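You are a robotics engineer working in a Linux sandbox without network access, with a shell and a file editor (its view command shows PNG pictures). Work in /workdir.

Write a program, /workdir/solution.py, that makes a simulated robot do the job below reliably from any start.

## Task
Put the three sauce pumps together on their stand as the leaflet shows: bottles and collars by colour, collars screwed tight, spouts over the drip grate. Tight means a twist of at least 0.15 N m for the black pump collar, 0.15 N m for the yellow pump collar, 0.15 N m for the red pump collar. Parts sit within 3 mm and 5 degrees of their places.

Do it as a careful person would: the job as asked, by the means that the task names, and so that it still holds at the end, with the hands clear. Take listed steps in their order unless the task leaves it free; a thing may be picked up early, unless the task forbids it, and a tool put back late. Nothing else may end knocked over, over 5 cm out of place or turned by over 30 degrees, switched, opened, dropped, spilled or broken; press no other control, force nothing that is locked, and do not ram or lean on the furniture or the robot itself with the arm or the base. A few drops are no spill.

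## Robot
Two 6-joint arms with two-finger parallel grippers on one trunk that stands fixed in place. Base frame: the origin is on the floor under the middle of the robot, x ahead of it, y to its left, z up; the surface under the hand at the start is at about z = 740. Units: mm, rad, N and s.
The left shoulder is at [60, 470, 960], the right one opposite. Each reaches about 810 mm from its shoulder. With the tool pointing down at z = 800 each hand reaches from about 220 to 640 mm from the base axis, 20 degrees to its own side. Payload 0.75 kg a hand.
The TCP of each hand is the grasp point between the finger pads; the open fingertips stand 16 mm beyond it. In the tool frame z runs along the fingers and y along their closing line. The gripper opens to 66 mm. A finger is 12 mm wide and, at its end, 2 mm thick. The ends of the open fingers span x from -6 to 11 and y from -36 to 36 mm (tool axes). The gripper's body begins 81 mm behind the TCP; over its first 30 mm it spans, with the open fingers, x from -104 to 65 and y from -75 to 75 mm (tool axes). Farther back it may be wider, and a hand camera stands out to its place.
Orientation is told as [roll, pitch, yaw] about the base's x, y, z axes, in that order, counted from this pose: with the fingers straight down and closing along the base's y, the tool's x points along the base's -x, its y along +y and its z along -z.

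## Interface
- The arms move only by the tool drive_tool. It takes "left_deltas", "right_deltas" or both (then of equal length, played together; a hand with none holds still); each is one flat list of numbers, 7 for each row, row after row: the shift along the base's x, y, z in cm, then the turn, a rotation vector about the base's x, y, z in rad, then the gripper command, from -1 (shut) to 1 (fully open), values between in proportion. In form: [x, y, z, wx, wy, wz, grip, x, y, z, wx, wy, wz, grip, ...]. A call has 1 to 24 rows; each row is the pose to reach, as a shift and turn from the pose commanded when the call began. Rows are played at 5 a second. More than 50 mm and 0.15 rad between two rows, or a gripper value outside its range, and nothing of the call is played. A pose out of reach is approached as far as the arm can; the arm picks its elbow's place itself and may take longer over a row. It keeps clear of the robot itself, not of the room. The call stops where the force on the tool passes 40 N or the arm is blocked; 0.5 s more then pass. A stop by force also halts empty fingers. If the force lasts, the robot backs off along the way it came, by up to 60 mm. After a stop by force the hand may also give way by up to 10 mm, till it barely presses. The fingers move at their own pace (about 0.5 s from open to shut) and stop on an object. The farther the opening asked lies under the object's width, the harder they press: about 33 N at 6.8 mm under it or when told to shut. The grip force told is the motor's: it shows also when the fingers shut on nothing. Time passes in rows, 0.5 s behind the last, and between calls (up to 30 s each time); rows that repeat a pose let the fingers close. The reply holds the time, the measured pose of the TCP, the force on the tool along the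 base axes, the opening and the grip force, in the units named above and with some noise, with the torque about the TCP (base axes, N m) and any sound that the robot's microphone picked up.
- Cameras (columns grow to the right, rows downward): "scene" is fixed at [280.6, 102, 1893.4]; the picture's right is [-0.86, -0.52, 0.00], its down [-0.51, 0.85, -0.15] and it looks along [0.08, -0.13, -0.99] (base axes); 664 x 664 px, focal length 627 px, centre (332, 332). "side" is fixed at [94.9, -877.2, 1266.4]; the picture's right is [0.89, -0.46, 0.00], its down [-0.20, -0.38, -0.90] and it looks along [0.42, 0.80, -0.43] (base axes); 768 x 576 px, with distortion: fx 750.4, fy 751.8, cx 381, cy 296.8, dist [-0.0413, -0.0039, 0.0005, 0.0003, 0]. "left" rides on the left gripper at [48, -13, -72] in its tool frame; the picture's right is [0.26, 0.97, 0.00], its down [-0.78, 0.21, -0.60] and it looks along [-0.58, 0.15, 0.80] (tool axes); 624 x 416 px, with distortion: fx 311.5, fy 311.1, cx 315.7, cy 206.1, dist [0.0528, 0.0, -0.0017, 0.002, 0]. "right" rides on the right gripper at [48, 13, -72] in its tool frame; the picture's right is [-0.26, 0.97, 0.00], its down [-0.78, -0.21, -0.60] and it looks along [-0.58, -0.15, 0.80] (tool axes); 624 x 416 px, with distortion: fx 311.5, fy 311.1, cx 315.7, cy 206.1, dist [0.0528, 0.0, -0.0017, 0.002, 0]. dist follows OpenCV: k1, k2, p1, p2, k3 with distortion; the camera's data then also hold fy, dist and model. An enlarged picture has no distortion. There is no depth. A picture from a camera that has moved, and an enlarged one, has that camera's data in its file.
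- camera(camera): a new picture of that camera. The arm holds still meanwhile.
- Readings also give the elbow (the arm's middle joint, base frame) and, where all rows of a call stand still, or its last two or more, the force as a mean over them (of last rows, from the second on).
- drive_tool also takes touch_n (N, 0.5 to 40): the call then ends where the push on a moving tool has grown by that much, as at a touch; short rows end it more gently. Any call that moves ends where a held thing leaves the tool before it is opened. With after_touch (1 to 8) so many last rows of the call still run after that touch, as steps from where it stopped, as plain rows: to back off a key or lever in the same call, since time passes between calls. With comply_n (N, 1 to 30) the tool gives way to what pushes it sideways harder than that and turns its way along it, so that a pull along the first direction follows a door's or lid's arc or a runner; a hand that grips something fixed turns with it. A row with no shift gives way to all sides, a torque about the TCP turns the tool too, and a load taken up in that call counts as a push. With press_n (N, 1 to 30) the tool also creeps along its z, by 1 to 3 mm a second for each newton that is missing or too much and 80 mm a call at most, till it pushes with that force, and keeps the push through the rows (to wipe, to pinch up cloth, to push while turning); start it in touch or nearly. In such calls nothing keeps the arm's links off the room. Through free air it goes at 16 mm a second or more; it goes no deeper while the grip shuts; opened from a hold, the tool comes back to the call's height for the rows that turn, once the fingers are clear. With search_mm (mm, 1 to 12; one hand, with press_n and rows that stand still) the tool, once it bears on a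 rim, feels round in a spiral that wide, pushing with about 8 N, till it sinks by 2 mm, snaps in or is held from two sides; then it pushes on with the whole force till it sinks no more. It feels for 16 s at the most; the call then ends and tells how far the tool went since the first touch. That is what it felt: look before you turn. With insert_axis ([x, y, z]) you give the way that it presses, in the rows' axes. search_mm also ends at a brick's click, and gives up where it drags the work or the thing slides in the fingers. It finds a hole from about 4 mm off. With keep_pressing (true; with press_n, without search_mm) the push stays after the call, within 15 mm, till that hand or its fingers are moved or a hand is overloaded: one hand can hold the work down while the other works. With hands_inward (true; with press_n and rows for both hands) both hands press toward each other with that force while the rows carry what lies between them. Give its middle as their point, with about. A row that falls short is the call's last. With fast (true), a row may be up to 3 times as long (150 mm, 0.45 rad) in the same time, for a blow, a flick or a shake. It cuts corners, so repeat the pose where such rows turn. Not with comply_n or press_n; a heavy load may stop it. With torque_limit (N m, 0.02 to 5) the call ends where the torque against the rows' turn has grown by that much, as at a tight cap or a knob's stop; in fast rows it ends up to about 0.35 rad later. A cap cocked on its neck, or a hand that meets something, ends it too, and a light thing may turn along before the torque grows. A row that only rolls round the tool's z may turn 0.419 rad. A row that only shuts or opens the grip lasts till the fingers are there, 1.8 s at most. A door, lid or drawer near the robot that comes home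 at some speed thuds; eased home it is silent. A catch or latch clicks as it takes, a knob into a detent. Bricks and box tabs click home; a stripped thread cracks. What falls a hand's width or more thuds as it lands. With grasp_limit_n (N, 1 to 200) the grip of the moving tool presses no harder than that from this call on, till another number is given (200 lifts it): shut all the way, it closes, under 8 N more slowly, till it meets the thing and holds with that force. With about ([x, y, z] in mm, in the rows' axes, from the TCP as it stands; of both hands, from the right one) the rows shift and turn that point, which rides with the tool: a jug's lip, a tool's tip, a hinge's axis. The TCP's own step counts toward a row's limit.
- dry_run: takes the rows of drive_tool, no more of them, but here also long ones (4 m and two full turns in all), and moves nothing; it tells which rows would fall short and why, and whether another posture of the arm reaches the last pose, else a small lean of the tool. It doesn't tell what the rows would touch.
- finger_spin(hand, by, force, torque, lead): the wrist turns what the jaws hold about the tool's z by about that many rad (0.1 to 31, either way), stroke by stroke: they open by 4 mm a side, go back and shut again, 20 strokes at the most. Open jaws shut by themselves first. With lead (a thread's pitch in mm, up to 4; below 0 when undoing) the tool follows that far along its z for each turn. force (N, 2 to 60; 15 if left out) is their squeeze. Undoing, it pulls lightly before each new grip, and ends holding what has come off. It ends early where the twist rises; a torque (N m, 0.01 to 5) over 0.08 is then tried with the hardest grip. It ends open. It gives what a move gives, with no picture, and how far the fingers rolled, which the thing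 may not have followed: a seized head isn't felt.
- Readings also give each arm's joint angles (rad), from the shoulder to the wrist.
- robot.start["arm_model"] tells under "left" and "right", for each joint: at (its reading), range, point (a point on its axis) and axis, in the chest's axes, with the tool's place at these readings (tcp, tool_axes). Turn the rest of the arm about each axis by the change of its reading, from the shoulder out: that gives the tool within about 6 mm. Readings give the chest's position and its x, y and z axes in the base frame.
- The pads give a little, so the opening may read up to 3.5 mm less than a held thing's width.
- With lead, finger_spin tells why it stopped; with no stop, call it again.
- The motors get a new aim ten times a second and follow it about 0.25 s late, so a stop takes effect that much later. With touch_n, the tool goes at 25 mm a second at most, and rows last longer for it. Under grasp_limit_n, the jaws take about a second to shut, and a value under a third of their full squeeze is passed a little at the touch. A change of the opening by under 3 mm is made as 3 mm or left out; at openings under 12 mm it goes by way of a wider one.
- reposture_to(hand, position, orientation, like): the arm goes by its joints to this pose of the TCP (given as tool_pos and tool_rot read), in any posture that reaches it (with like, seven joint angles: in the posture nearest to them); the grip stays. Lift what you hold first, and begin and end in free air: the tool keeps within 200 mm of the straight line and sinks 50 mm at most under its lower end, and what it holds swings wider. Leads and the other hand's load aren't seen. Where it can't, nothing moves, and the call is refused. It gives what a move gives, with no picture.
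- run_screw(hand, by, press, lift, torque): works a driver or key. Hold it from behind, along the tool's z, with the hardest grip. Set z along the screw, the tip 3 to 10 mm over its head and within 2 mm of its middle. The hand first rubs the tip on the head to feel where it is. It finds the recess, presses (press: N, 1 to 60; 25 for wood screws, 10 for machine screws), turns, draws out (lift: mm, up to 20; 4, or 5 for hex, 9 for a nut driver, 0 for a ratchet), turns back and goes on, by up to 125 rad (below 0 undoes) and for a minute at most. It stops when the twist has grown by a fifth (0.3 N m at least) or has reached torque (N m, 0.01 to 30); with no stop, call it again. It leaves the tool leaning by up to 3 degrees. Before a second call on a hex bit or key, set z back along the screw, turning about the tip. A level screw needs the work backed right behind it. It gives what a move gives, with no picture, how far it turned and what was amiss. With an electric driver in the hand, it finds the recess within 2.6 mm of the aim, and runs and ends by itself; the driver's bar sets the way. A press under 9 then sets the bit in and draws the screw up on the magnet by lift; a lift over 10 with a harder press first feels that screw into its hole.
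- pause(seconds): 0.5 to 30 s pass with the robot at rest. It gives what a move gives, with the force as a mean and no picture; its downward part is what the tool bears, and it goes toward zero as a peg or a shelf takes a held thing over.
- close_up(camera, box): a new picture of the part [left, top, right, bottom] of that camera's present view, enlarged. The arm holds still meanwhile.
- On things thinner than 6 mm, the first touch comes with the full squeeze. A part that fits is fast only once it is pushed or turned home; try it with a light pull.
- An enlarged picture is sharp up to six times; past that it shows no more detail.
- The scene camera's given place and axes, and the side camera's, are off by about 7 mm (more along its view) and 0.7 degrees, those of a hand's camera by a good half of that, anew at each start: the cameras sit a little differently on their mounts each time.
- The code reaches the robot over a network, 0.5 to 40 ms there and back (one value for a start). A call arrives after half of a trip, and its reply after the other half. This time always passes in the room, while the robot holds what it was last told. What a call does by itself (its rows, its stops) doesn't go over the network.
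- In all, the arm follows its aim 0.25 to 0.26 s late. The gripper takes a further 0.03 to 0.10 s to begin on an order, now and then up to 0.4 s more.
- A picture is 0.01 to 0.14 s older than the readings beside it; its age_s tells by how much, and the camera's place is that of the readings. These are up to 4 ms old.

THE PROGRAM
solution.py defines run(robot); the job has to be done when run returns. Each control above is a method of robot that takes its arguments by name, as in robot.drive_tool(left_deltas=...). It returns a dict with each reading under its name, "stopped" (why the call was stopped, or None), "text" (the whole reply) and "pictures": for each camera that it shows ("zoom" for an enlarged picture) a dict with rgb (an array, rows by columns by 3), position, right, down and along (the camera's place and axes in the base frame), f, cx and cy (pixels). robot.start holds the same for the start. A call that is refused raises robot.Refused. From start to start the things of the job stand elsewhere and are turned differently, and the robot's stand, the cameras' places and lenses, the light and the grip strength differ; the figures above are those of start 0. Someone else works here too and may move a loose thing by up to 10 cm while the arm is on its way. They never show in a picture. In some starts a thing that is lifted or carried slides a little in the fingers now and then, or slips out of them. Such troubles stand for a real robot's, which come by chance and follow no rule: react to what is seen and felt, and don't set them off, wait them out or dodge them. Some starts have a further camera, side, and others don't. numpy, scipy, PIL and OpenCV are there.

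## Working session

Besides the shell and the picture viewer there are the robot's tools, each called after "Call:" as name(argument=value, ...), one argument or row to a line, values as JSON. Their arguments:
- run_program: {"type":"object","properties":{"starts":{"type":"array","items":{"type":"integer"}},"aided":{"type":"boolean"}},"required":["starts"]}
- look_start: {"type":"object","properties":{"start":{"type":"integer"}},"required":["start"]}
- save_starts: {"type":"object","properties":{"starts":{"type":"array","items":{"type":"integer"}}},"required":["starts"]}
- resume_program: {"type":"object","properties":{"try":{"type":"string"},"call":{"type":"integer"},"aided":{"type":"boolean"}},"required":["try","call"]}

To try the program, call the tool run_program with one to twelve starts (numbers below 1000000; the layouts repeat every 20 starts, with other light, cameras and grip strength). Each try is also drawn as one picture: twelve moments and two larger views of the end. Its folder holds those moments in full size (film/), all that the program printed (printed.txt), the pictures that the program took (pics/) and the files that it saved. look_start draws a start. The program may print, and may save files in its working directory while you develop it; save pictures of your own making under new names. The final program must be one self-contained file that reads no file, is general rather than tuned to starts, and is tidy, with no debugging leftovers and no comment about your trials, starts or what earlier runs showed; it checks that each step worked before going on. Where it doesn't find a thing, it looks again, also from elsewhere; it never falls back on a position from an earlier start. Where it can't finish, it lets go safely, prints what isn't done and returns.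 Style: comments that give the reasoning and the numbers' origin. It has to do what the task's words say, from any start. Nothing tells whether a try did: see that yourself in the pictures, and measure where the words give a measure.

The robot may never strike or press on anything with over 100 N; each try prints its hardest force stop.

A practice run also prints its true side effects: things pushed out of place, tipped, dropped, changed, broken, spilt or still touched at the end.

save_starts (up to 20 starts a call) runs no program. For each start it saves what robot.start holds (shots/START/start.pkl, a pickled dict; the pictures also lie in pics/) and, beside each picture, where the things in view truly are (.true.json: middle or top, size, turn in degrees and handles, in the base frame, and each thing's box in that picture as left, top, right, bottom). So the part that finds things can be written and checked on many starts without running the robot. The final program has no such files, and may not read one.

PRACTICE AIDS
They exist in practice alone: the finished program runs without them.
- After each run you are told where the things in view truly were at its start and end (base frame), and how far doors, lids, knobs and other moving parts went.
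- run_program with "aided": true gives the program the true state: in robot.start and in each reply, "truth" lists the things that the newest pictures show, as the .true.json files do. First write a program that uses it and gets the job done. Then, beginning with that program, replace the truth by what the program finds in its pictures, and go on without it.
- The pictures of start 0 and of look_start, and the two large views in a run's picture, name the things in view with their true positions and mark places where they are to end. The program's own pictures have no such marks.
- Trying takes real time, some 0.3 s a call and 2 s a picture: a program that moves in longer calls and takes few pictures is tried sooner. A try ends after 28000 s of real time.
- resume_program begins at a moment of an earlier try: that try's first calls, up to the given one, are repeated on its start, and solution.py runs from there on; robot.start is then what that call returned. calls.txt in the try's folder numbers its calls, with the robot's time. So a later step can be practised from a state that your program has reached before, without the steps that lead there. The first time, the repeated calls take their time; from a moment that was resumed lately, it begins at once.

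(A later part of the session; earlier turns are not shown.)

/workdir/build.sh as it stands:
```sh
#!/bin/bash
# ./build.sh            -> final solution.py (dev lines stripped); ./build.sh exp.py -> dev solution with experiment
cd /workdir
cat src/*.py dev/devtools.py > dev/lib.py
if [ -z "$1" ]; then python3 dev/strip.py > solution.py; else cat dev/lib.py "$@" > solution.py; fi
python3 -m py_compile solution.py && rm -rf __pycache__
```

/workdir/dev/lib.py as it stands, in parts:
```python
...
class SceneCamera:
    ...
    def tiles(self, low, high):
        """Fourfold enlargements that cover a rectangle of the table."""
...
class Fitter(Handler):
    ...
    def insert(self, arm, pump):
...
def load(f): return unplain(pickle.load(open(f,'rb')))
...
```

```bash
cd /workdir && cat src/j_job.py; cat dev/devtools.py dev/j1.py dev/j2.py dev/off.py dev/lg.sh dev/strip.py dev/sh.py
```

```text
# ---------------------------------------------------------------------------
# Screwing the collars, turning the spouts, and the job as a whole
# ---------------------------------------------------------------------------

ROLL = np.eye(6)[5]
TIGHT = 0.3  # N m as read: the 0.15 asked for, and as much again for the wrist's friction and the noise
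STEPS = [(GUTTER, None), (GRATE, None), *itertools.product((BOTTLE, BARREL, SPRING, COLLAR, HEAD), POCKETS)]


def plumb(arm, point, roll, lean=0.0):
    """The posture that has the fingertips about a point, from straight above or pointed outward by so much."""
    R = rotation(np.cross(unit((point - arm.base) * [1, 1, 0]), Z) * lean) @ DOWN
    return np.r_[posture(arm.base, pose(point - R[:, 2] * TIP[2], R))[:5], roll]


class Job(Fitter):
    def nearer_arm(self, point, opening):
        """The arm to turn something there; the other one makes room."""
        arm = min(self.arms.values(), key=lambda arm: norm((point - arm.base_at_stand)[:2]))
        arm.base, arm.opening = arm.base_at_stand, opening
        self.planner.park(self.planner.other(arm))
        return arm

    # -- the collars ---------------------------------------------------------

    def stroke(self, arm):
        """Roll the wrist through its range, following the thread down. It tells whether the collar
        came tight. Fingers that slip for long walk off the collar, so once the twist rises it goes
        by single rows; wrist, pads and bottle take up one such row with about 0.4 N m."""
        width, rising = arm.width, False
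        while arm.q[5] < 2.3:
            step = 0.13 * (ROLL + np.linalg.solve(jacobian(arm.q), np.r_[Z * -PITCH / (2 * np.pi), 0, 0, 0]))
            if rising:
                arm.drive([arm.motors + arm.lag + 0.1 * ROLL] * 3)
            else:
                with contextlib.suppress(Trouble):
                    arm.drive(list(arm.motors + arm.lag + np.arange(1, 11)[:, None] * step), torque_limit=0.15)
            twist = arm.reply[arm.hand + "_torque"][2]
            note("   turn", rising, round(arm.q[5], 2), twist, arm.lag[5:], arm.width, bool(arm.reply["stopped"]))
            if arm.width < width - 2:
                raise Trouble("the fingers slipped off the collar")
            if rising and twist > TIGHT:
                return True
            rising = bool(arm.reply["stopped"]) or twist > 0.16
        return False

    def screw(self, collar):
        """Screw a collar down that lies on its neck, looking at it before each stroke. One that lies
        cocked is levelled by fingers that close softly along its lean; then it drops onto the thread."""
        seat, hosts = self.world.seat(COLLAR, collar.pump), self.hosts(COLLAR, collar.pump)
        neck, tight, levellings = seat[:3, 3], False, 0
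        arm = self.nearer_arm(neck, 54)
        self.planner.travel(arm, plumb(arm, neck + Z * (THREAD + 27), -2.6))
        for _ in range(10):
            fits = []
            for guess in collar.T, shifted(seat, Z * THREAD):
                fits.append(self.locate(collar, lambda: guess, [(arm, None)], hosts, neck, neck, 55, [1.2, 1.2, 3], 0.15))
                T, score = max(fits, key=lambda f: f[1])
                if score > 0.38:
                    break
            note("check", "collar", round(score, 2), gap(seat, T) * [1, 1, 1, 57, 57, 57])
            if score < 0.25:
                if not collar.turned:
                    collar.lose()
                raise Trouble(f"the {collar.name} is not on its neck")
            collar.T, height, cocked = T, T[2, 3] - neck[2], angle(T[:3, 2], Z) > 0.13
            # A look from above tells the height to a few mm only; the turns that it took count too.
            if tight and height < (5.5 if collar.turned > 9 else 2.5):
                collar.T, collar.done = seat, True
                return
            levellings += cocked
            if levellings > 2 and not collar.turned:
                collar.loose_at(T)
                raise Trouble(f"the {collar.name} lies cocked on its neck")
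            roll = -2.6 + cocked * ((heading(arm.tool[:3, 1]) - heading(T[:3, 2]) + arm.q[5] + 2.6) % np.pi)
            arm.roll(roll)
            arm.close_in(forward(arm.base, plumb(arm, neck + Z * (np.clip(height, 0, THREAD + 3) + 7), roll)), stride=3)
            arm.grip(0, grasp_limit_n=3 if cocked else 17)
            tight = not cocked and 34 < arm.width < 38.2 and self.stroke(arm)
            collar.turned += (arm.q[5] - roll) * (arm.q[5] > roll + 0.1)
            arm.grip(54, grasp_limit_n=200)
            arm.rise(20)
            arm.make_sure()
        raise Trouble(f"the {collar.name} does not screw down")

    # -- the heads -----------------------------------------------------------

    def spout_turn(self, head):
        """The turn that brings a spout over the grate: the short way, unless another head is in that.
        The scene camera finds the cap first, and then the spout on its round about it."""
        seat = self.world.seat(HEAD, head.pump)
        self.planner.park(*self.arms.values())
        picture = self.scene.picture(apply(seat, Z * 53), 85)
        T = fit(CAP, seat, [picture], freedom([3, 3, 0.1], 0.001))
        T = max((T @ pose(R=rz(a)) for a in np.arange(0, 2 * np.pi, 0.01)), key=lambda each: picture.agreement(SPOUT, each, [(CAP, T)]))
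        T = polish(HEAD.shape, T, [picture], freedom([1, 1, 0.1], [0.03, 0.03, 0.02]))
        score, short = picture.agreement(SPOUT, T, [(CAP, T)]), wrap(heading(seat[:3, 0]) - heading(T[:3, 0]))
        note("check", "head", "spout", round(score, 2), round(np.degrees(short), 1))
        show("spout", [picture], [(HEAD.shape, T)])
        if score < 0.25:
            head.lose()
            raise Trouble(f"there is no head on the {head.pump} pump")
        head.T = seat @ pose(R=rz(-short))
        heads = [(part.shape, part.T) for part in self.world.parts if part.fitted and part.kind is HEAD and part is not head]
        free = all(clearance([(head.shape, seat @ pose(R=rz(-a)))], heads, 3) >= 3 for a in np.linspace(0, short, 25)[:-2])
        return short if free or abs(short) < 0.5 else short - np.sign(short) * 2 * np.pi

    def aim_spout(self, head):
        """The head turns freely, so a light grip on its cap does, and the hand may lean a little where
        the arm would else be stretched."""
        seat, hosts = self.world.seat(HEAD, head.pump), self.hosts(HEAD, head.pump)
        cap = apply(seat, Z * 48)
        for _ in range(6):
            by = np.clip(self.spout_turn(head), -2.5, 2.5)
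            if abs(by) < rad(1.8):
                head.done = True
                return
            arm = self.nearer_arm(cap, 50)
            lean = np.clip((norm((cap - arm.base)[:2]) - 550) / 200, 0, 0.13)
            roll = by / 2 + wrap(heading(forward(0, plumb(arm, cap, 0, lean))[:3, 1]) - heading(head.T[:3, 0]) - by / 2, np.pi)
            self.planner.travel(arm, plumb(arm, cap + Z * 22, roll, lean))
            T, score = self.locate(head, lambda: head.T, [(arm, None)], hosts, seat[:3, 3], cap, 70, [1.2, 1.2, 3], 0.03)
            high = (T - seat)[2, 3] * (score > 0.25)
            arm.close_in(forward(arm.base, plumb(arm, cap + Z * high, roll, lean)), stride=3)
            arm.grip(0, grasp_limit_n=6)
            note("  cap", round(score, 2), round(high, 1), arm.width, round(lean, 2))
            if 23 < arm.width < 28:
                arm.roll(arm.q[5] - by)
                head.T = turn_about(cap, rz(by)) @ head.T
            arm.grip(50, grasp_limit_n=200)
            arm.rise(25)
        raise Trouble(f"the spout of the {head.pump} pump does not stay over the grate")

    # -- the whole -----------------------------------------------------------

    def open_steps(self):
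        parts = [(kind, pump, self.world and self.world.fitted(kind, pump)) for kind, pump in STEPS]
        return [(kind, pump) for kind, pump, part in parts if not (part and part.done)]

    def advance(self, kind, pump):
        """Do what comes next for this place."""
        part, holder = self.world.fitted(kind, pump), next((arm for arm in self.arms.values() if arm.load), None)
        if holder and holder.load.kind is kind and not part:
            self.insert(holder, pump)
        elif holder:
            self.put_aside(holder)
        elif not part:
            self.fetch(kind, pump)
        elif kind is COLLAR:
            self.screw(part)
        else:
            self.aim_spout(part)

    def fit_part(self, kind, pump):
        for _ in range(8):
            if (kind, pump) not in self.open_steps():
                return
            self.advance(kind, pump)
        raise Trouble(f"the {kind.name} cannot be brought to its place")

    def free_hands(self, keep):
        """After a mishap: let go of what is fixed or gone, and set a part down unless it is to be kept."""
        for arm in self.arms.values():
            arm.read(self.robot.pause(seconds=0.5))
            if arm.load and arm.width < 2.5:
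                arm.load.T = arm.carried
                arm.load.lose()
                arm.load = None
            if arm.load and arm.load.kind is STAND:
                self.let_go(arm)
            elif arm.load:
                self.lift(arm)
                if not keep:
                    self.put_aside(arm)
            elif arm.opening < 5:
                arm.grip(min(arm.width + 14, OPEN), grasp_limit_n=200)
                self.draw_back(arm)

    def persist(self, action, *arguments):
        """Try an action up to eight times, taking stock after each mishap. Every second time, what
        is held is set down and taken anew."""
        for attempt in range(8):
            try:
                if attempt and self.world:
                    self.free_hands(keep=attempt % 2)
                    self.survey()
                return action(*arguments)
            except Exception as error:
                print(f"{action.__name__}: {error}")
                note("TROUBLE", action.__name__, error)
        raise Trouble("it went wrong eight times")

    def review(self):
        """A head may have been turned while its neighbour was fitted."""
        for pump in POCKETS:
            head = self.world.fitted(HEAD, pump)
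            if head and abs(self.spout_turn(head)) > rad(2.5):
                head.done = False

    def do(self):
        for action in self.prepare, self.take_stock, self.place_stand:
            self.persist(action)
            checkpoint(self, action.__name__)
        for _ in range(3):
            for kind, pump in self.open_steps():
                self.persist(self.fit_part, kind, pump)
                checkpoint(self, f"{kind.name}-{pump}")
            self.persist(self.review)
            if not self.open_steps():
                return

    def leave(self):
        for attempt in range(3):
                self.free_hands(keep=False)
                return self.planner.park(*self.arms.values())


def run(robot):
    job = Job(robot)
    try:
        job.do()
    except Trouble as trouble:
        print(f"Giving up: {trouble}.")
    job.leave()
    left = [kind.name + f" ({pump} pump)" * bool(pump) for kind, pump in job.open_steps()]
    print("Not done: " + ", ".join(left) if left else "The three pumps are together on their stand.")


# ---- dev only ----
import pickle, time, os, sys
class Rec:
    """Wraps the robot: logs calls, times and truth."""
    def __init__(self, robot):
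        self._r=robot; self.start=robot.start; self.Refused=robot.Refused; self.n=0; self.log=open('trace.txt','a'); self.t=robot.start.get('t',0); self.truth=robot.start.get('truth')
    def __getattr__(self,name):
        f=getattr(self._r,name)
        def call(**kw):
            self.n+=1
            r=f(**kw)
            self.t=r.get('t',self.t)
            if r.get('truth'): self.truth=r['truth']
            extra=[l for l in r['text'].split('\n') if not l.startswith(('left_','right_','t:','chest','left joints allow','right joints allow'))]
            opts={k:(v if not k.endswith('deltas') else len(v)//7) for k,v in kw.items() if k not in('box','like','orientation')}
            hs=[h for h in SIDE if h+'_deltas' in kw or kw.get('hand')==h]
            st=' '.join(f"{h[0]}:{r[h+'_tool_pos']} F{r[h+'_wrist_force']} w{r[h+'_width']}" for h in hs if h+'_tool_pos' in r)
            self.log.write(f"#{self.n} t{self.t} {name} {opts} {st} {r['stopped'] or ''} {extra if name not in ('camera','close_up') else ''}\n"); self.log.flush()
            return r
        return call
def plain(o):
    if isinstance(o,Picture): return {'__pic__':{k:plain(v) for k,v in o.__dict__.items() if k in ('T','focal','centre','rgb','size','motors','tool','hand','width','hands')}}
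    if isinstance(o,dict): return {k:plain(v) for k,v in o.items()}
    if isinstance(o,(list,tuple)): return [plain(v) for v in o]
    return o
def unplain(o):
    if isinstance(o,dict) and '__pic__' in o:
        p=Picture.__new__(Picture); p.__dict__.update(o['__pic__']); p.blockers=[]; p.known=[]; p.covered=[]; p.white=None
        if hasattr(p,'K'): p.focal=p.K[0,0]; p.centre=p.K[:2,2]-.5+(.5*p.focal/311.5 if hasattr(p,'hand') else 0)
        if hasattr(p,'tool'): p.blockers=fingers(p.tool,p.width)
        return p
    if isinstance(o,dict): return {k:unplain(v) for k,v in o.items()}
    if isinstance(o,list): return [unplain(v) for v in o]
    return o
def save(name,obj):
    pickle.dump(plain(obj),open(name+'.pkl','wb'))
def load(f): return unplain(pickle.load(open(f,'rb')))
def cal_state(scene,arms): return dict(scene=scene.whole.T,**{h:(a.offsets,a.mount,a.told_mount) for h,a in arms.items()})
np.set_printoptions(precision=2,suppress=True,linewidth=170)

_log=None; _shown=0; _robot=None
def note(*words):
    global _log
    if _log is None: _log=open('log.txt','a')
    print(f"[{_robot.n if _robot else 0} t{_robot.t if _robot else 0:.0f} c{time.process_time():.0f}]",*words,file=_log,flush=True)
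def drawn(P,items,count=900):
    im=np.uint8(255*(P.rgb/255)**.8)
    for k,(s,T) in enumerate(items):
        pts,_=P.outline(s,T,[o for j,o in enumerate(items) if j!=k],count if k==0 else count//2)
        for u in P.pixels(pts): im[int(np.clip(round(u[1]),0,im.shape[0]-1)),int(np.clip(round(u[0]),0,im.shape[1]-1))]=(0,255,0) if k==0 else (0,200,255)
    return im
def show(name,pictures,shapes):
    global _shown
    _shown+=1; os.makedirs('show',exist_ok=True); tag=f'show/{_robot.n if _robot else 0:04d}_{name}'
    cv2.imwrite(tag+'.jpg',np.hstack([drawn(P,shapes) for P in pictures])[:,:,::-1],[cv2.IMWRITE_JPEG_QUALITY,90])
    pickle.dump(dict(pics=[(cv2.imencode('.png',P.rgb)[1],P.focal,P.centre,P.T,[(ALLSHAPES.index(s),T) for s,T in P.blockers]) for P in pictures],
                     shapes=[(ALLSHAPES.index(s),T) for s,T in shapes if s in ALLSHAPES],
                     world=[(ALLSHAPES.index(s),T) for s,T in _robot.job.world.shapes()] if _robot else []),open(tag+'.pkl','wb'))
KINDS=[STAND,GUTTER,GRATE,BOTTLE,BARREL,SPRING,COLLAR,HEAD,BOARD,RACK,LEAFLET]
ALLSHAPES=[k.shape for k in KINDS]+FINGERS+[PALM,ARM_TUBE]+[k.landmark for k in KINDS]
def unshow(f):
    d=pickle.load(open(f,'rb')); g=lambda l:[(ALLSHAPES[i],T) for i,T in l]
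    return [Picture(cv2.imdecode(b,1),f,c,T,g(bl)) for b,f,c,T,bl in d['pics']],g(d['shapes']),g(d['world'])
def checkpoint(job,name,**extra):
    w=job.world; os.makedirs('state',exist_ok=True)
    arms={h:{k:(w.things.index(v) if isinstance(v,Thing) else v) for k,v in a.__dict__.items() if k not in('robot','lens','reply')} for h,a in job.arms.items()}
    things=[{k:(bool(v) if k=='view' else v) for k,v in t.__dict__.items() if k not in('kind','shape')} for t in w.things]
    lens={h:(a.lens.focal,a.lens.centre,a.lens.size) for h,a in job.arms.items()}
    W=job.scene.whole
    pickle.dump(dict(arms=arms,things=things,lens=lens,front=w.front,scene=(W.focal,W.centre,W.size,W.T),extra=extra,truth=_robot.truth),open(f'state/{_robot.n:04d}_{name}.pkl','wb'))
    note('CHECKPOINT',name,_robot.n)
def restore(robot,f):
    d=pickle.load(open(f,'rb')); job=Job.__new__(Job); job.robot=robot
    blank=lambda f,c,size,T: Picture(np.zeros((size[1],size[0],3),np.uint8),f,c,T)
    job.scene=SceneCamera.__new__(SceneCamera); job.scene.robot=robot; job.scene.whole=blank(*d['scene'])
    job.world=w=World(job.scene,d['things'][0]['T']); w.front=d['front']
    for t,s in zip(w.things,d['things']):
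        t.__dict__.update(s)
        if 'turned' not in s:
            t.done=t.fitted and (t.kind is not HEAD or s.get('done',False))
            if not s.get('view'): t.score=0
    job.arms={}
    for h,s in d['arms'].items():
        a=job.arms[h]=Arm.__new__(Arm); a.__dict__.update(s); a.robot=robot; a.sure=s.get('sure',False); a.way=s.get('way',np.zeros(6)); a.lens=blank(*d['lens'][h],np.eye(4))
        a.load=None if a.load is None else w.things[a.load]
    job.planner=Planner(w,job.arms)
    return job,d['extra']
def begin(robot,state=None):
    global _robot
    _robot=robot=Rec(robot)
    if state:
        robot.n=int(os.path.basename(state)[:4]); job,extra=restore(robot,state)
    else: job,extra=Job(robot),{}
    robot.job=job
    return job,extra

_note=note
def verdict(job):
    r=job.robot.camera(camera='scene')
    if r.get('truth'): pickle.dump(r['truth'],open('end.pkl','wb'))
def note(*words):
    if words and words[0]=='TROUBLE':
        import traceback
        if not isinstance(words[2],Trouble): words+=(traceback.format_exc(),)
        else: words+=([f.name for f in traceback.extract_tb(words[2].__traceback__)][1:],)
    if words and words[0] in('sight','check') and _robot and _robot.truth:
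        w=_robot.job.world; t={}
        S=[i for i in _robot.truth if i['name']=='sauce stand']
        key=words[1].split()[-1]
        if S: _robot.S=S[0]
        S=getattr(_robot,'S',None)
        if S:
            near=[i for i in _robot.truth if key in i['name'] and norm(np.subtract(i['centre'],S['centre'])[:2])<150]
            words+=('TRUE',[(np.round(rz(-rad(S['yaw']))@(np.subtract(i['centre'],[*S['centre'][:2],740])),1).tolist(),i['yaw']-S['yaw'],i['tilt']) for i in near],)
    _note(*words)
def run(robot):
    job,_=begin(robot)
    try: job.do()
    except Trouble as t: note('GIVEUP',t)
    job.leave(); note('END',[(k.name,p) for k,p in job.open_steps()]); verdict(job)
import glob
def run(robot):
    run_,call=open('/workdir/dev/resume.txt').read().split()[:2]
    f=sorted(glob.glob(f'/workdir/runs/{run_}/state/{int(call):04d}_*.pkl'))[0]
    job,e=begin(robot,f); A=job.arms; name=f.split('_')[-1][:-4]
    try:
        if name in('prepare',): job.persist(job.take_stock)
        if name in('prepare','stock'): job.persist(job.place_stand)
        for _ in range(2):
            for kind,pump in job.open_steps():
                job.persist(job.fit_part,kind,pump); checkpoint(job,f'{kind.name}-{pump}')
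            job.persist(job.review)
            if not job.open_steps(): break
    except Trouble as t: note('GIVEUP',t)
    job.leave(); note('END',[(k.name,p) for k,p in job.open_steps()]); verdict(job)
import sys,glob; sys.path.insert(0,'/workdir/dev')
from lib import *
import lib
lib.note=lambda *a:None
def state(run,call):
    fs=sorted(glob.glob(f'/workdir/runs/{run}/state/*.pkl')); f=[f for f in fs if int(os.path.basename(f)[:4])<=call][-1]
    job,e=restore(None,f); job.truth=pickle.load(open(f,'rb'))['truth']; return job,e
def topview(job,extra=(),name='/workdir/pics/a.png',lo=(150,-650),hi=(900,700),s=1.0):
    im=np.full((int((hi[0]-lo[0])*s),int((hi[1]-lo[1])*s),3),255,np.uint8)
    for k,(sh,T) in enumerate([*job.world.shapes(),*extra]):
        for h in sh.hulls:
            p=apply(T,h.points); px=np.int32(np.c_[hi[1]-p[:,1],hi[0]-p[:,0]]*s)
            cv2.polylines(im,[cv2.convexHull(px)],True,(0,0,0) if k<len(job.world.shapes()) else (0,0,255))
    cv2.imwrite(name,im)
#!/bin/bash
# dev/lg.sh RUN from to [width] : compact log between two call numbers
awk -v a=$2 -v b=$3 '{n=substr($1,2)+0; if ($1 ~ /^\[/) keep=(n>=a && n<=b); if (keep) print}' /workdir/runs/$1/log.txt | grep -v -e '  register' -e '  locate' -e '  base' -e '  both' -e '  resync' -e '  miss' -e '  seated' | sed -e 's/ t[0-9]* c[0-9]*\]/]/' -e 's/  */ /g' | cut -c1-${4:-150}
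import glob,re
s=''.join(open(f).read() for f in sorted(glob.glob('/workdir/src/*.py')))
s=re.sub(r'def (note|show|checkpoint)\(.*\):\n    pass\n\n\n','',s)
s=re.sub(r'(?m)^ *(note\(|show\(|checkpoint\(|TRACE).*\n','',s)
print(s,end='')
import sys,glob,cv2,numpy as np
run=sys.argv[1]; ims=[]
for n in sys.argv[2:]:
    for f in sorted(glob.glob(f'/workdir/runs/{run}/show/{int(n):04d}_*.jpg')):
        im=cv2.imread(f)
        for k in range(0,im.shape[1],624):
            p=im[:416,k:k+624].copy(); cv2.putText(p,f.split('/')[-1][:-4],(4,16),0,.55,(255,255,255),2); ims.append(cv2.copyMakeBorder(p,0,416-p.shape[0],0,624-p.shape[1],0))
cols=2 if len(ims)<=4 else 3
while len(ims)%cols: ims.append(0*ims[0])
cv2.imwrite('/workdir/pics/a.png',np.vstack([np.hstack(ims[k:k+cols]) for k in range(0,len(ims),cols)]))
```

View /workdir/start0/pics/000_side.png

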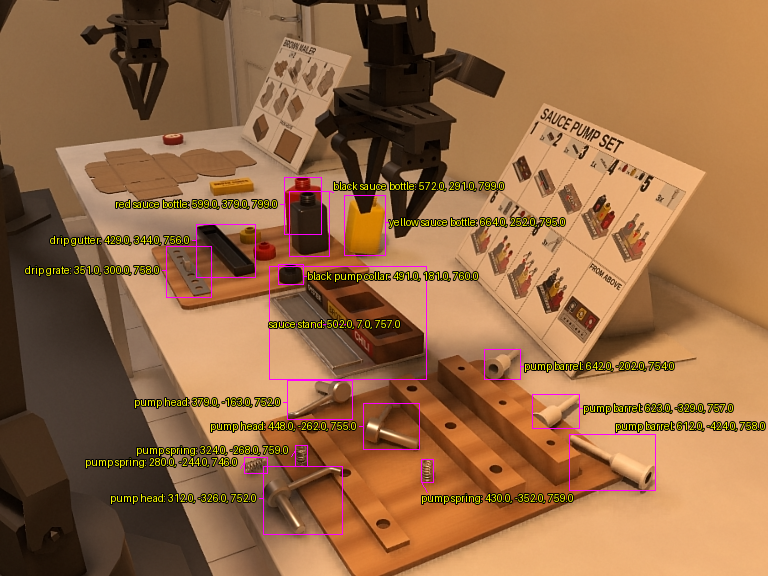

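```bash
cd /workdir && for i in 30 31 32 33 34 35 36 37 38 39; do echo $i $(grep -h survey runs/049_start$i/log.txt | head -1 | cut -c1-400); done; cat dev/e19.py; python3 - <<'E'
import sys; sys.path.insert(0,'dev')
from off import *
d=load('runs/049_start33/tiles.pkl')
for t in d['truth']: print(t['name'],t['centre'],t['yaw'],t['tilt'])
E
```

```text
30 [37 t38 c27] CHECKPOINT surveyed 37
31 [37 t38 c32] CHECKPOINT surveyed 37
32 [40 t43 c31] CHECKPOINT surveyed 40
33 [38 t38 c42] CHECKPOINT surveyed 38
34 [37 t39 c30] CHECKPOINT surveyed 37
35 [37 t38 c32] CHECKPOINT surveyed 37
36 [40 t43 c33] CHECKPOINT surveyed 40
37 [38 t38 c32] CHECKPOINT surveyed 38
38 [37 t38 c30] CHECKPOINT surveyed 37
39 [41 t44 c28] CHECKPOINT surveyed 41
def run(robot):
    job,_=begin(robot); job.prepare(); checkpoint(job,'prepare')
    tiles=job.scene.tiles(*EVERYWHERE); save('tiles',dict(tiles=tiles,truth=job.robot.camera(camera='scene')['truth']))
    job.world.survey(tiles); checkpoint(job,'surveyed')
    note("survey", " ".join(f"{t.name}:{'-' if t.T is None else round(float(t.score), 2)}" for t in job.world.things[1:]))
sauce stand [531.0, 98.0, 757.0] -92.0 0
black sauce bottle [701.0, 349.0, 795.0] 72.0 10
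pump barrel [625.0, -129.0, 794.0] 164.0 0
pump spring [416.0, -86.0, 759.0] -179.0 0
pump head [537.0, -276.0, 759.0] 61.0 34
yellow sauce bottle [659.0, 192.0, 767.0] -95.0 90
pump barrel [671.0, -122.0, 752.0] 86.0 90
pump spring [360.0, -284.0, 759.0] -145.0 0
pump head [459.0, -237.0, 755.0] 1.0 81
red sauce bottle [615.0, 504.0, 799.0] -27.0 0
pump barrel [709.0, -269.0, 749.0] 5.0 86
pump spring [453.0, -170.0, 759.0] 160.0 0
pump head [373.0, -213.0, 753.0] -74.0 89
drip gutter [456.0, 441.0, 756.0] 93.0 0
drip grate [393.0, 390.0, 758.0] -90.0 0
black pump collar [519.0, 328.0, 760.0] 30.0 0
```

```bash
cd /workdir && ./build.sh dev/e19.py
```

```text
(no output)
```

Call:
run_program(
  starts=[40,41,42,43,44,45,46,47,48,49],
  aided=true,
)

```text
start 40: the program ran to its end; ended at 39 s after 37 calls; force stops 0; side effects: none; picture: runs/050_start40/film.png
truly, at the start (base frame, mm): sauce stand middle [502.0, 7.0, 757.0], turned -91.0 degrees; black sauce bottle middle [572.0, 291.0, 799.0], turned -92.0 degrees; pump barrel middle [642.0, -202.0, 754.0], turned -56.0 degrees; pump spring middle [430.0, -352.0, 759.0], turned -127.0 degrees; pump head middle [379.0, -163.0, 752.0], turned -61.0 degrees; yellow sauce bottle middle [664.0, 252.0, 795.0], turned -102.0 degrees; pump barrel middle [623.0, -329.0, 757.0], turned -71.0 degrees; pump spring middle [280.0, -244.0, 746.0], turned -83.0 degrees; pump head middle [312.0, -326.0, 752.0], turned 69.0 degrees; red sauce bottle middle [599.0, 379.0, 799.0], turned 132.0 degrees; pump barrel middle [612.0, -424.0, 758.0], turned 17.0 degrees; pump spring middle [324.0, -268.0, 759.0], turned -80.0 degrees; pump head middle [448.0, -262.0, 755.0], turned 173.0 degrees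; drip gutter middle [429.0, 344.0, 756.0], turned 91.0 degrees; drip grate middle [351.0, 300.0, 758.0], turned -92.0 degrees; black pump collar middle [491.0, 181.0, 760.0], turned -15.0 degrees
truly, at the end (base frame, mm): sauce stand middle [502.0, 7.0, 757.0], turned -91.0 degrees; black sauce bottle middle [572.0, 291.0, 799.0], turned -92.0 degrees; pump barrel middle [642.0, -202.0, 754.0], turned -56.0 degrees; pump spring middle [430.0, -352.0, 759.0], turned -127.0 degrees; pump head middle [379.0, -163.0, 752.0], turned -61.0 degrees; yellow sauce bottle middle [664.0, 252.0, 795.0], turned -102.0 degrees; pump barrel middle [623.0, -329.0, 757.0], turned -71.0 degrees; pump spring middle [280.0, -244.0, 746.0], turned -83.0 degrees; pump head middle [312.0, -326.0, 752.0], turned 69.0 degrees; red sauce bottle middle [599.0, 379.0, 799.0], turned 132.0 degrees; pump barrel middle [612.0, -424.0, 758.0], turned 17.0 degrees; pump spring middle [324.0, -268.0, 759.0], turned -80.0 degrees; pump head middle [448.0, -262.0, 755.0], turned 173.0 degrees; drip gutter middle [429.0, 344.0, 756.0], turned 91.0 degrees; drip grate middle [351.0, 300.0, 758.0], turned -92.0 degrees; black pump collar middle [491.0, 181.0, 760.0], turned -15.0 degrees

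start 41: the program ran to its end; ended at 43 s after 41 calls; force stops 0; side effects: none; picture: runs/050_start41/film.png
truly, at the start (base frame, mm): sauce stand middle [460.0, 23.0, 757.0], turned -9.0 degrees; black sauce bottle middle [591.0, 286.0, 799.0], turned 15.0 degrees; pump barrel middle [618.0, -262.0, 757.0], turned -164.0 degrees; pump spring middle [399.0, -286.0, 759.0], turned 9.0 degrees; pump head middle [337.0, -145.0, 749.0], turned -119.0 degrees; yellow sauce bottle middle [594.0, 181.0, 799.0], turned -147.0 degrees; pump barrel middle [610.0, -159.0, 749.0], turned 73.0 degrees; pump spring middle [456.0, -187.0, 759.0], turned 24.0 degrees; pump head middle [308.0, -239.0, 751.0], turned 42.0 degrees; red sauce bottle middle [638.0, 396.0, 799.0], turned 50.0 degrees; pump barrel middle [542.0, -380.0, 788.0], turned 101.0 degrees; pump spring middle [411.0, -203.0, 759.0], turned -137.0 degrees; pump head middle [429.0, -375.0, 755.0], turned -60.0 degrees; drip gutter middle [426.0, 297.0, 756.0], turned -91.0 degrees; drip grate middle [314.0, 306.0, 756.0], turned 90.0 degrees; black pump collar middle [494.0, 211.0, 760.0], turned -91.0 degrees
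truly, at the end (base frame, mm): sauce stand middle [460.0, 23.0, 757.0], turned -9.0 degrees; black sauce bottle middle [591.0, 286.0, 799.0], turned 15.0 degrees; pump barrel middle [618.0, -262.0, 757.0], turned -164.0 degrees; pump spring middle [399.0, -286.0, 759.0], turned 9.0 degrees; pump head middle [337.0, -145.0, 749.0], turned -119.0 degrees; yellow sauce bottle middle [594.0, 181.0, 799.0], turned -147.0 degrees; pump barrel middle [610.0, -159.0, 749.0], turned 73.0 degrees; pump spring middle [456.0, -187.0, 759.0], turned 24.0 degrees; pump head middle [308.0, -239.0, 751.0], turned 42.0 degrees; red sauce bottle middle [638.0, 396.0, 799.0], turned 50.0 degrees; pump barrel middle [542.0, -380.0, 788.0], turned 101.0 degrees; pump spring middle [411.0, -203.0, 759.0], turned -137.0 degrees; pump head middle [429.0, -375.0, 755.0], turned -60.0 degrees; drip gutter middle [426.0, 297.0, 756.0], turned -91.0 degrees; drip grate middle [314.0, 306.0, 756.0], turned 90.0 degrees; black pump collar middle [494.0, 211.0, 760.0], turned -91.0 degrees

start 42: the program ran to its end; ended at 45 s after 40 calls; force stops 0; side effects: none; picture: runs/050_start42/film.png
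truly, at the start (base frame, mm): sauce stand middle [479.0, -11.0, 757.0], turned -103.0 degrees; black sauce bottle middle [772.0, 269.0, 791.0], turned -49.0 degrees; pump barrel middle [649.0, -342.0, 753.0], turned -104.0 degrees; pump spring middle [316.0, -282.0, 759.0], turned -121.0 degrees; pump head middle [385.0, -240.0, 757.0], turned -108.0 degrees; yellow sauce bottle middle [603.0, 197.0, 799.0], turned 119.0 degrees; pump barrel middle [626.0, -229.0, 757.0], turned -109.0 degrees; pump spring middle [276.0, -240.0, 746.0], turned 84.0 degrees; pump head middle [381.0, -395.0, 757.0], turned 67.0 degrees; red sauce bottle middle [546.0, 380.0, 799.0], turned -87.0 degrees; pump barrel middle [637.0, -432.0, 752.0], turned 157.0 degrees; pump spring middle [414.0, -300.0, 759.0], turned 104.0 degrees; pump head middle [456.0, -420.0, 777.0], turned -88.0 degrees; drip gutter middle [395.0, 287.0, 756.0], turned -87.0 degrees; drip grate middle [311.0, 246.0, 758.0], turned 107.0 degrees; black pump collar middle [470.0, 206.0, 760.0], turned -87.0 degrees
truly, at the end (base frame, mm): sauce stand middle [479.0, -11.0, 757.0], turned -103.0 degrees; black sauce bottle middle [772.0, 269.0, 791.0], turned -49.0 degrees; pump barrel middle [649.0, -342.0, 753.0], turned -104.0 degrees; pump spring middle [316.0, -282.0, 759.0], turned -121.0 degrees; pump head middle [385.0, -240.0, 757.0], turned -108.0 degrees; yellow sauce bottle middle [603.0, 197.0, 799.0], turned 119.0 degrees; pump barrel middle [626.0, -229.0, 757.0], turned -109.0 degrees; pump spring middle [276.0, -240.0, 746.0], turned 84.0 degrees; pump head middle [381.0, -395.0, 757.0], turned 67.0 degrees; red sauce bottle middle [546.0, 380.0, 799.0], turned -87.0 degrees; pump barrel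 middle [637.0, -432.0, 752.0], turned 157.0 degrees; pump spring middle [414.0, -300.0, 759.0], turned 104.0 degrees; pump head middle [456.0, -420.0, 777.0], turned -88.0 degrees; drip gutter middle [395.0, 287.0, 756.0], turned -87.0 degrees; drip grate middle [311.0, 246.0, 758.0], turned 107.0 degrees; black pump collar middle [470.0, 206.0, 760.0], turned -87.0 degrees

start 43: the program ran to its end; ended at 38 s after 39 calls; force stops 0; side effects: none; picture: runs/050_start43/film.png
truly, at the start (base frame, mm): sauce stand middle [500.0, -10.0, 757.0], turned -90.0 degrees; black sauce bottle middle [662.0, 308.0, 795.0], turned -145.0 degrees; pump barrel middle [542.0, -200.0, 759.0], turned 156.0 degrees; pump spring middle [436.0, -330.0, 759.0], turned 63.0 degrees; pump head middle [493.0, -276.0, 761.0], turned 89.0 degrees; yellow sauce bottle middle [578.0, 189.0, 799.0], turned -82.0 degrees; pump barrel middle [651.0, -234.0, 749.0], turned -162.0 degrees; pump spring middle [394.0, -158.0, 751.0], turned 155.0 degrees; pump head middle [331.0, -99.0, 747.0], turned 140.0 degrees; red sauce bottle middle [564.0, 354.0, 799.0], turned 67.0 degrees; pump barrel middle [662.0, -290.0, 753.0], turned -96.0 degrees; pump spring middle [309.0, -213.0, 759.0], turned 61.0 degrees; pump head middle [429.0, -433.0, 755.0], turned -37.0 degrees; drip gutter middle [415.0, 320.0, 756.0], turned -93.0 degrees; drip grate middle [323.0, 322.0, 758.0], turned 90.0 degrees; black pump collar middle [480.0, 232.0, 760.0], turned -93.0 degrees
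truly, at the end (base frame, mm): sauce stand middle [500.0, -10.0, 757.0], turned -90.0 degrees; black sauce bottle middle [662.0, 308.0, 795.0], turned -145.0 degrees; pump barrel middle [542.0, -200.0, 759.0], turned 156.0 degrees; pump spring middle [436.0, -330.0, 759.0], turned 63.0 degrees; pump head middle [493.0, -276.0, 761.0], turned 89.0 degrees; yellow sauce bottle middle [578.0, 189.0, 799.0], turned -82.0 degrees; pump barrel middle [651.0, -234.0, 749.0], turned -162.0 degrees; pump spring middle [394.0, -158.0, 751.0], turned 155.0 degrees; pump head middle [331.0, -99.0, 747.0], turned 140.0 degrees; red sauce bottle middle [564.0, 354.0, 799.0], turned 67.0 degrees; pump barrel middle [662.0, -290.0, 753.0], turned -96.0 degrees; pump spring middle [309.0, -213.0, 759.0], turned 61.0 degrees; pump head middle [429.0, -433.0, 755.0], turned -37.0 degrees; drip gutter middle [415.0, 320.0, 756.0], turned -93.0 degrees; drip grate middle [323.0, 322.0, 758.0], turned 90.0 degrees; black pump collar middle [480.0, 232.0, 760.0], turned -93.0 degrees

start 44: the program ran to its end; ended at 44 s after 42 calls; force stops 0; side effects: none; picture: runs/050_start44/film.png
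truly, at the start (base frame, mm): sauce stand middle [517.0, 104.0, 757.0], turned -178.0 degrees; black sauce bottle middle [662.0, 380.0, 799.0], turned 143.0 degrees; pump barrel middle [683.0, -148.0, 752.0], turned -27.0 degrees; pump spring middle [480.0, -317.0, 759.0], turned -109.0 degrees; pump head middle [350.0, -52.0, 747.0], turned 24.0 degrees; yellow sauce bottle middle [585.0, 279.0, 799.0], turned -87.0 degrees; pump barrel middle [669.0, -238.0, 757.0], turned -42.0 degrees; pump spring middle [352.0, -231.0, 759.0], turned -168.0 degrees; pump head middle [446.0, -196.0, 755.0], turned 37.0 degrees; red sauce bottle middle [643.0, 477.0, 799.0], turned 149.0 degrees; pump barrel middle [632.0, -341.0, 758.0], turned -12.0 degrees; pump spring middle [459.0, -33.0, 751.0], turned 89.0 degrees; pump head middle [526.0, -330.0, 755.0], turned -40.0 degrees; drip gutter middle [459.0, 405.0, 756.0], turned -97.0 degrees; drip grate middle [392.0, 413.0, 758.0], turned -97.0 degrees; black pump collar middle [504.0, 288.0, 760.0], turned 81.0 degrees
truly, at the end (base frame, mm): sauce stand middle [517.0, 104.0, 757.0], turned -178.0 degrees; black sauce bottle middle [662.0, 380.0, 799.0], turned 143.0 degrees; pump barrel middle [683.0, -148.0, 752.0], turned -27.0 degrees; pump spring middle [480.0, -317.0, 759.0], turned -109.0 degrees; pump head middle [350.0, -52.0, 747.0], turned 24.0 degrees; yellow sauce bottle middle [585.0, 279.0, 799.0], turned -87.0 degrees; pump barrel middle [669.0, -238.0, 757.0], turned -42.0 degrees; pump spring middle [352.0, -231.0, 759.0], turned -168.0 degrees; pump head middle [446.0, -196.0, 755.0], turned 37.0 degrees; red sauce bottle middle [643.0, 477.0, 799.0], turned 149.0 degrees; pump barrel middle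 [632.0, -341.0, 758.0], turned -12.0 degrees; pump spring middle [459.0, -33.0, 751.0], turned 89.0 degrees; pump head middle [526.0, -330.0, 755.0], turned -40.0 degrees; drip gutter middle [459.0, 405.0, 756.0], turned -97.0 degrees; drip grate middle [392.0, 413.0, 758.0], turned -97.0 degrees; black pump collar middle [504.0, 288.0, 760.0], turned 81.0 degrees

start 45: the program ran to its end; ended at 39 s after 38 calls; force stops 0; side effects: none; picture: runs/050_start45/film.png
truly, at the start (base frame, mm): sauce stand middle [497.0, -22.0, 757.0], turned -91.0 degrees; black sauce bottle middle [651.0, 333.0, 795.0], turned -136.0 degrees; pump barrel middle [605.0, -419.0, 758.0], turned 22.0 degrees; pump spring middle [336.0, -131.0, 751.0], turned 105.0 degrees; pump head middle [494.0, -397.0, 775.0], turned -168.0 degrees; yellow sauce bottle middle [609.0, 223.0, 799.0], turned 4.0 degrees; pump barrel middle [644.0, -335.0, 749.0], turned -2.0 degrees; pump spring middle [502.0, -185.0, 759.0], turned 91.0 degrees; pump head middle [397.0, -405.0, 757.0], turned -82.0 degrees; red sauce bottle middle [558.0, 398.0, 799.0], turned -89.0 degrees; pump barrel middle [641.0, -255.0, 753.0], turned 103.0 degrees; pump spring middle [444.0, -262.0, 759.0], turned -35.0 degrees; pump head middle [362.0, -183.0, 753.0], turned -116.0 degrees; drip gutter middle [404.0, 311.0, 756.0], turned -89.0 degrees; drip grate middle [337.0, 311.0, 758.0], turned -89.0 degrees; black pump collar middle [478.0, 248.0, 760.0], turned -176.0 degrees
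truly, at the end (base frame, mm): sauce stand middle [497.0, -22.0, 757.0], turned -91.0 degrees; black sauce bottle middle [651.0, 333.0, 795.0], turned -136.0 degrees; pump barrel middle [605.0, -419.0, 758.0], turned 22.0 degrees; pump spring middle [336.0, -131.0, 751.0], turned 105.0 degrees; pump head middle [494.0, -397.0, 775.0], turned -168.0 degrees; yellow sauce bottle middle [609.0, 223.0, 799.0], turned 4.0 degrees; pump barrel middle [644.0, -335.0, 749.0], turned -2.0 degrees; pump spring middle [502.0, -185.0, 759.0], turned 91.0 degrees; pump head middle [397.0, -405.0, 757.0], turned -82.0 degrees; red sauce bottle middle [558.0, 398.0, 799.0], turned -89.0 degrees; pump barrel middle [641.0, -255.0, 753.0], turned 103.0 degrees; pump spring middle [444.0, -262.0, 759.0], turned -35.0 degrees; pump head middle [362.0, -183.0, 753.0], turned -116.0 degrees; drip gutter middle [404.0, 311.0, 756.0], turned -89.0 degrees; drip grate middle [337.0, 311.0, 758.0], turned -89.0 degrees; black pump collar middle [478.0, 248.0, 760.0], turned -176.0 degrees

start 46: the program ran to its end; ended at 44 s after 40 calls; force stops 0; side effects: none; picture: runs/050_start46/film.png
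truly, at the start (base frame, mm): sauce stand middle [476.0, -9.0, 757.0], turned 18.0 degrees; black sauce bottle middle [564.0, 300.0, 799.0], turned -93.0 degrees; pump barrel middle [643.0, -316.0, 755.0], turned 35.0 degrees; pump spring middle [461.0, -159.0, 751.0], turned 125.0 degrees; pump head middle [338.0, -424.0, 753.0], turned -8.0 degrees; yellow sauce bottle middle [613.0, 208.0, 799.0], turned -128.0 degrees; pump barrel middle [607.0, -238.0, 757.0], turned 16.0 degrees; pump spring middle [292.0, -282.0, 751.0], turned -80.0 degrees; pump head middle [455.0, -310.0, 777.0], turned -90.0 degrees; red sauce bottle middle [653.0, 334.0, 795.0], turned -114.0 degrees; pump barrel middle [571.0, -336.0, 782.0], turned 68.0 degrees; pump spring middle [409.0, -351.0, 759.0], turned -50.0 degrees; pump head middle [455.0, -395.0, 777.0], turned -90.0 degrees; drip gutter middle [409.0, 309.0, 756.0], turned -93.0 degrees; drip grate middle [343.0, 313.0, 758.0], turned -93.0 degrees; black pump collar middle [496.0, 202.0, 760.0], turned 85.0 degrees
truly, at the end (base frame, mm): sauce stand middle [476.0, -9.0, 757.0], turned 18.0 degrees; black sauce bottle middle [564.0, 300.0, 799.0], turned -93.0 degrees; pump barrel middle [643.0, -316.0, 755.0], turned 35.0 degrees; pump spring middle [461.0, -159.0, 751.0], turned 125.0 degrees; pump head middle [338.0, -424.0, 753.0], turned -8.0 degrees; yellow sauce bottle middle [613.0, 208.0, 799.0], turned -128.0 degrees; pump barrel middle [607.0, -238.0, 757.0], turned 16.0 degrees; pump spring middle [292.0, -282.0, 751.0], turned -80.0 degrees; pump head middle [455.0, -310.0, 777.0], turned -90.0 degrees; red sauce bottle middle [653.0, 334.0, 795.0], turned -114.0 degrees; pump barrel middle [571.0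, -336.0, 782.0], turned 68.0 degrees; pump spring middle [409.0, -351.0, 759.0], turned -50.0 degrees; pump head middle [455.0, -395.0, 777.0], turned -90.0 degrees; drip gutter middle [409.0, 309.0, 756.0], turned -93.0 degrees; drip grate middle [343.0, 313.0, 758.0], turned -93.0 degrees; black pump collar middle [496.0, 202.0, 760.0], turned 85.0 degrees

start 47: the program ran to its end; ended at 43 s after 39 calls; force stops 0; side effects: none; picture: runs/050_start47/film.png
truly, at the start (base frame, mm): sauce stand middle [453.0, 87.0, 757.0], turned -23.0 degrees; black sauce bottle middle [542.0, 404.0, 799.0], turned 83.0 degrees; pump barrel middle [505.0, -98.0, 756.0], turned -37.0 degrees; pump spring middle [263.0, -48.0, 751.0], turned 119.0 degrees; pump head middle [406.0, -201.0, 755.0], turned 168.0 degrees; yellow sauce bottle middle [539.0, 312.0, 799.0], turned -52.0 degrees; pump barrel middle [506.0, -116.0, 767.0], turned 152.0 degrees; pump spring middle [338.0, -66.0, 751.0], turned 82.0 degrees; pump head middle [303.0, -245.0, 756.0], turned 104.0 degrees; red sauce bottle middle [565.0, 486.0, 799.0], turned -136.0 degrees; pump barrel middle [568.0, -175.0, 757.0], turned -176.0 degrees; pump spring middle [379.0, -105.0, 759.0], turned -14.0 degrees; pump head middle [395.0, -348.0, 752.0], turned -34.0 degrees; drip gutter middle [354.0, 412.0, 756.0], turned -92.0 degrees; drip grate middle [287.0, 414.0, 758.0], turned -92.0 degrees; black pump collar middle [364.0, 265.0, 757.0], turned 80.0 degrees
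truly, at the end (base frame, mm): sauce stand middle [453.0, 87.0, 757.0], turned -23.0 degrees; black sauce bottle middle [542.0, 404.0, 799.0], turned 83.0 degrees; pump barrel middle [505.0, -98.0, 756.0], turned -37.0 degrees; pump spring middle [263.0, -48.0, 751.0], turned 119.0 degrees; pump head middle [406.0, -201.0, 755.0], turned 168.0 degrees; yellow sauce bottle middle [539.0, 312.0, 799.0], turned -52.0 degrees; pump barrel middle [506.0, -116.0, 767.0], turned 152.0 degrees; pump spring middle [338.0, -66.0, 751.0], turned 82.0 degrees; pump head middle [303.0, -245.0, 756.0], turned 104.0 degrees; red sauce bottle middle [565.0, 486.0, 799.0], turned -136.0 degrees; pump barrel middle [568.0, -175.0, 757.0], turned -176.0 degrees; pump spring middle [379.0, -105.0, 759.0], turned -14.0 degrees; pump head middle [395.0, -348.0, 752.0], turned -34.0 degrees; drip gutter middle [354.0, 412.0, 756.0], turned -92.0 degrees; drip grate middle [287.0, 414.0, 758.0], turned -92.0 degrees; black pump collar middle [364.0, 265.0, 757.0], turned 80.0 degrees

start 48: the program ran to its end; ended at 38 s after 37 calls; force stops 0; side effects: none; picture: runs/050_start48/film.png
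truly, at the start (base frame, mm): sauce stand middle [516.0, 36.0, 757.0], turned -97.0 degrees; black sauce bottle middle [659.0, 328.0, 799.0], turned -162.0 degrees; pump barrel middle [656.0, -233.0, 757.0], turned -152.0 degrees; pump spring middle [498.0, -140.0, 759.0], turned -83.0 degrees; pump head middle [350.0, -173.0, 753.0], turned 56.0 degrees; yellow sauce bottle middle [646.0, 223.0, 799.0], turned 105.0 degrees; pump barrel middle [683.0, -377.0, 753.0], turned 127.0 degrees; pump spring middle [392.0, -117.0, 751.0], turned -15.0 degrees; pump head middle [436.0, -246.0, 755.0], turned 6.0 degrees; red sauce bottle middle [699.0, 460.0, 796.0], turned 52.0 degrees; pump barrel middle [633.0, -311.0, 757.0], turned 18.0 degrees; pump spring middle [431.0, -190.0, 759.0], turned 68.0 degrees; pump head middle [492.0, -353.0, 777.0], turned -89.0 degrees; drip gutter middle [460.0, 340.0, 756.0], turned -90.0 degrees; drip grate middle [382.0, 282.0, 758.0], turned 86.0 degrees; black pump collar middle [526.0, 221.0, 760.0], turned -94.0 degrees
truly, at the end (base frame, mm): sauce stand middle [516.0, 36.0, 757.0], turned -97.0 degrees; black sauce bottle middle [659.0, 328.0, 799.0], turned -162.0 degrees; pump barrel middle [656.0, -233.0, 757.0], turned -152.0 degrees; pump spring middle [498.0, -140.0, 759.0], turned -83.0 degrees; pump head middle [350.0, -173.0, 753.0], turned 56.0 degrees; yellow sauce bottle middle [646.0, 223.0, 799.0], turned 105.0 degrees; pump barrel middle [683.0, -377.0, 753.0], turned 127.0 degrees; pump spring middle [392.0, -117.0, 751.0], turned -15.0 degrees; pump head middle [436.0, -246.0, 755.0], turned 6.0 degrees; red sauce bottle middle [699.0, 460.0, 796.0], turned 52.0 degrees; pump barrel middle [633.0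, -311.0, 757.0], turned 18.0 degrees; pump spring middle [431.0, -190.0, 759.0], turned 68.0 degrees; pump head middle [492.0, -353.0, 777.0], turned -89.0 degrees; drip gutter middle [460.0, 340.0, 756.0], turned -90.0 degrees; drip grate middle [382.0, 282.0, 758.0], turned 86.0 degrees; black pump collar middle [526.0, 221.0, 760.0], turned -94.0 degrees

start 49: the program ran to its end; ended at 38 s after 36 calls; force stops 0; side effects: none; picture: runs/050_start49/film.png
truly, at the start (base frame, mm): sauce stand middle [500.0, 40.0, 757.0], turned -90.0 degrees; black sauce bottle middle [625.0, 328.0, 799.0], turned -89.0 degrees; pump barrel middle [607.0, -208.0, 757.0], turned -7.0 degrees; pump spring middle [430.0, -107.0, 746.0], turned 179.0 degrees; pump head middle [389.0, -370.0, 750.0], turned -177.0 degrees; yellow sauce bottle middle [624.0, 245.0, 799.0], turned 163.0 degrees; pump barrel middle [614.0, -325.0, 757.0], turned -105.0 degrees; pump spring middle [302.0, -130.0, 759.0], turned 64.0 degrees; pump head middle [375.0, -217.0, 757.0], turned 122.0 degrees; red sauce bottle middle [667.0, 446.0, 795.0], turned -135.0 degrees; pump barrel middle [637.0, -263.0, 753.0], turned -63.0 degrees; pump spring middle [315.0, -181.0, 759.0], turned 87.0 degrees; pump head middle [389.0, -60.0, 747.0], turned -107.0 degrees; drip gutter middle [421.0, 444.0, 756.0], turned 90.0 degrees; drip grate middle [352.0, 345.0, 758.0], turned -90.0 degrees; black pump collar middle [421.0, 256.0, 760.0], turned 92.0 degrees
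truly, at the end (base frame, mm): sauce stand middle [500.0, 40.0, 757.0], turned -90.0 degrees; black sauce bottle middle [625.0, 328.0, 799.0], turned -89.0 degrees; pump barrel middle [607.0, -208.0, 757.0], turned -7.0 degrees; pump spring middle [430.0, -107.0, 746.0], turned 179.0 degrees; pump head middle [389.0, -370.0, 750.0], turned -177.0 degrees; yellow sauce bottle middle [624.0, 245.0, 799.0], turned 163.0 degrees; pump barrel middle [614.0, -325.0, 757.0], turned -105.0 degrees; pump spring middle [302.0, -130.0, 759.0], turned 64.0 degrees; pump head middle [375.0, -217.0, 757.0], turned 122.0 degrees; red sauce bottle middle [667.0, 446.0, 795.0], turned -135.0 degrees; pump barrel middle [637.0, -263.0, 753.0], turned -63.0 degrees; pump spring middle [315.0, -181.0, 759.0], turned 87.0 degrees; pump head middle [389.0, -60.0, 747.0], turned -107.0 degrees; drip gutter middle [421.0, 444.0, 756.0], turned 90.0 degrees; drip grate middle [352.0, 345.0, 758.0], turned -90.0 degrees; black pump collar middle [421.0, 256.0, 760.0], turned 92.0 degrees
```

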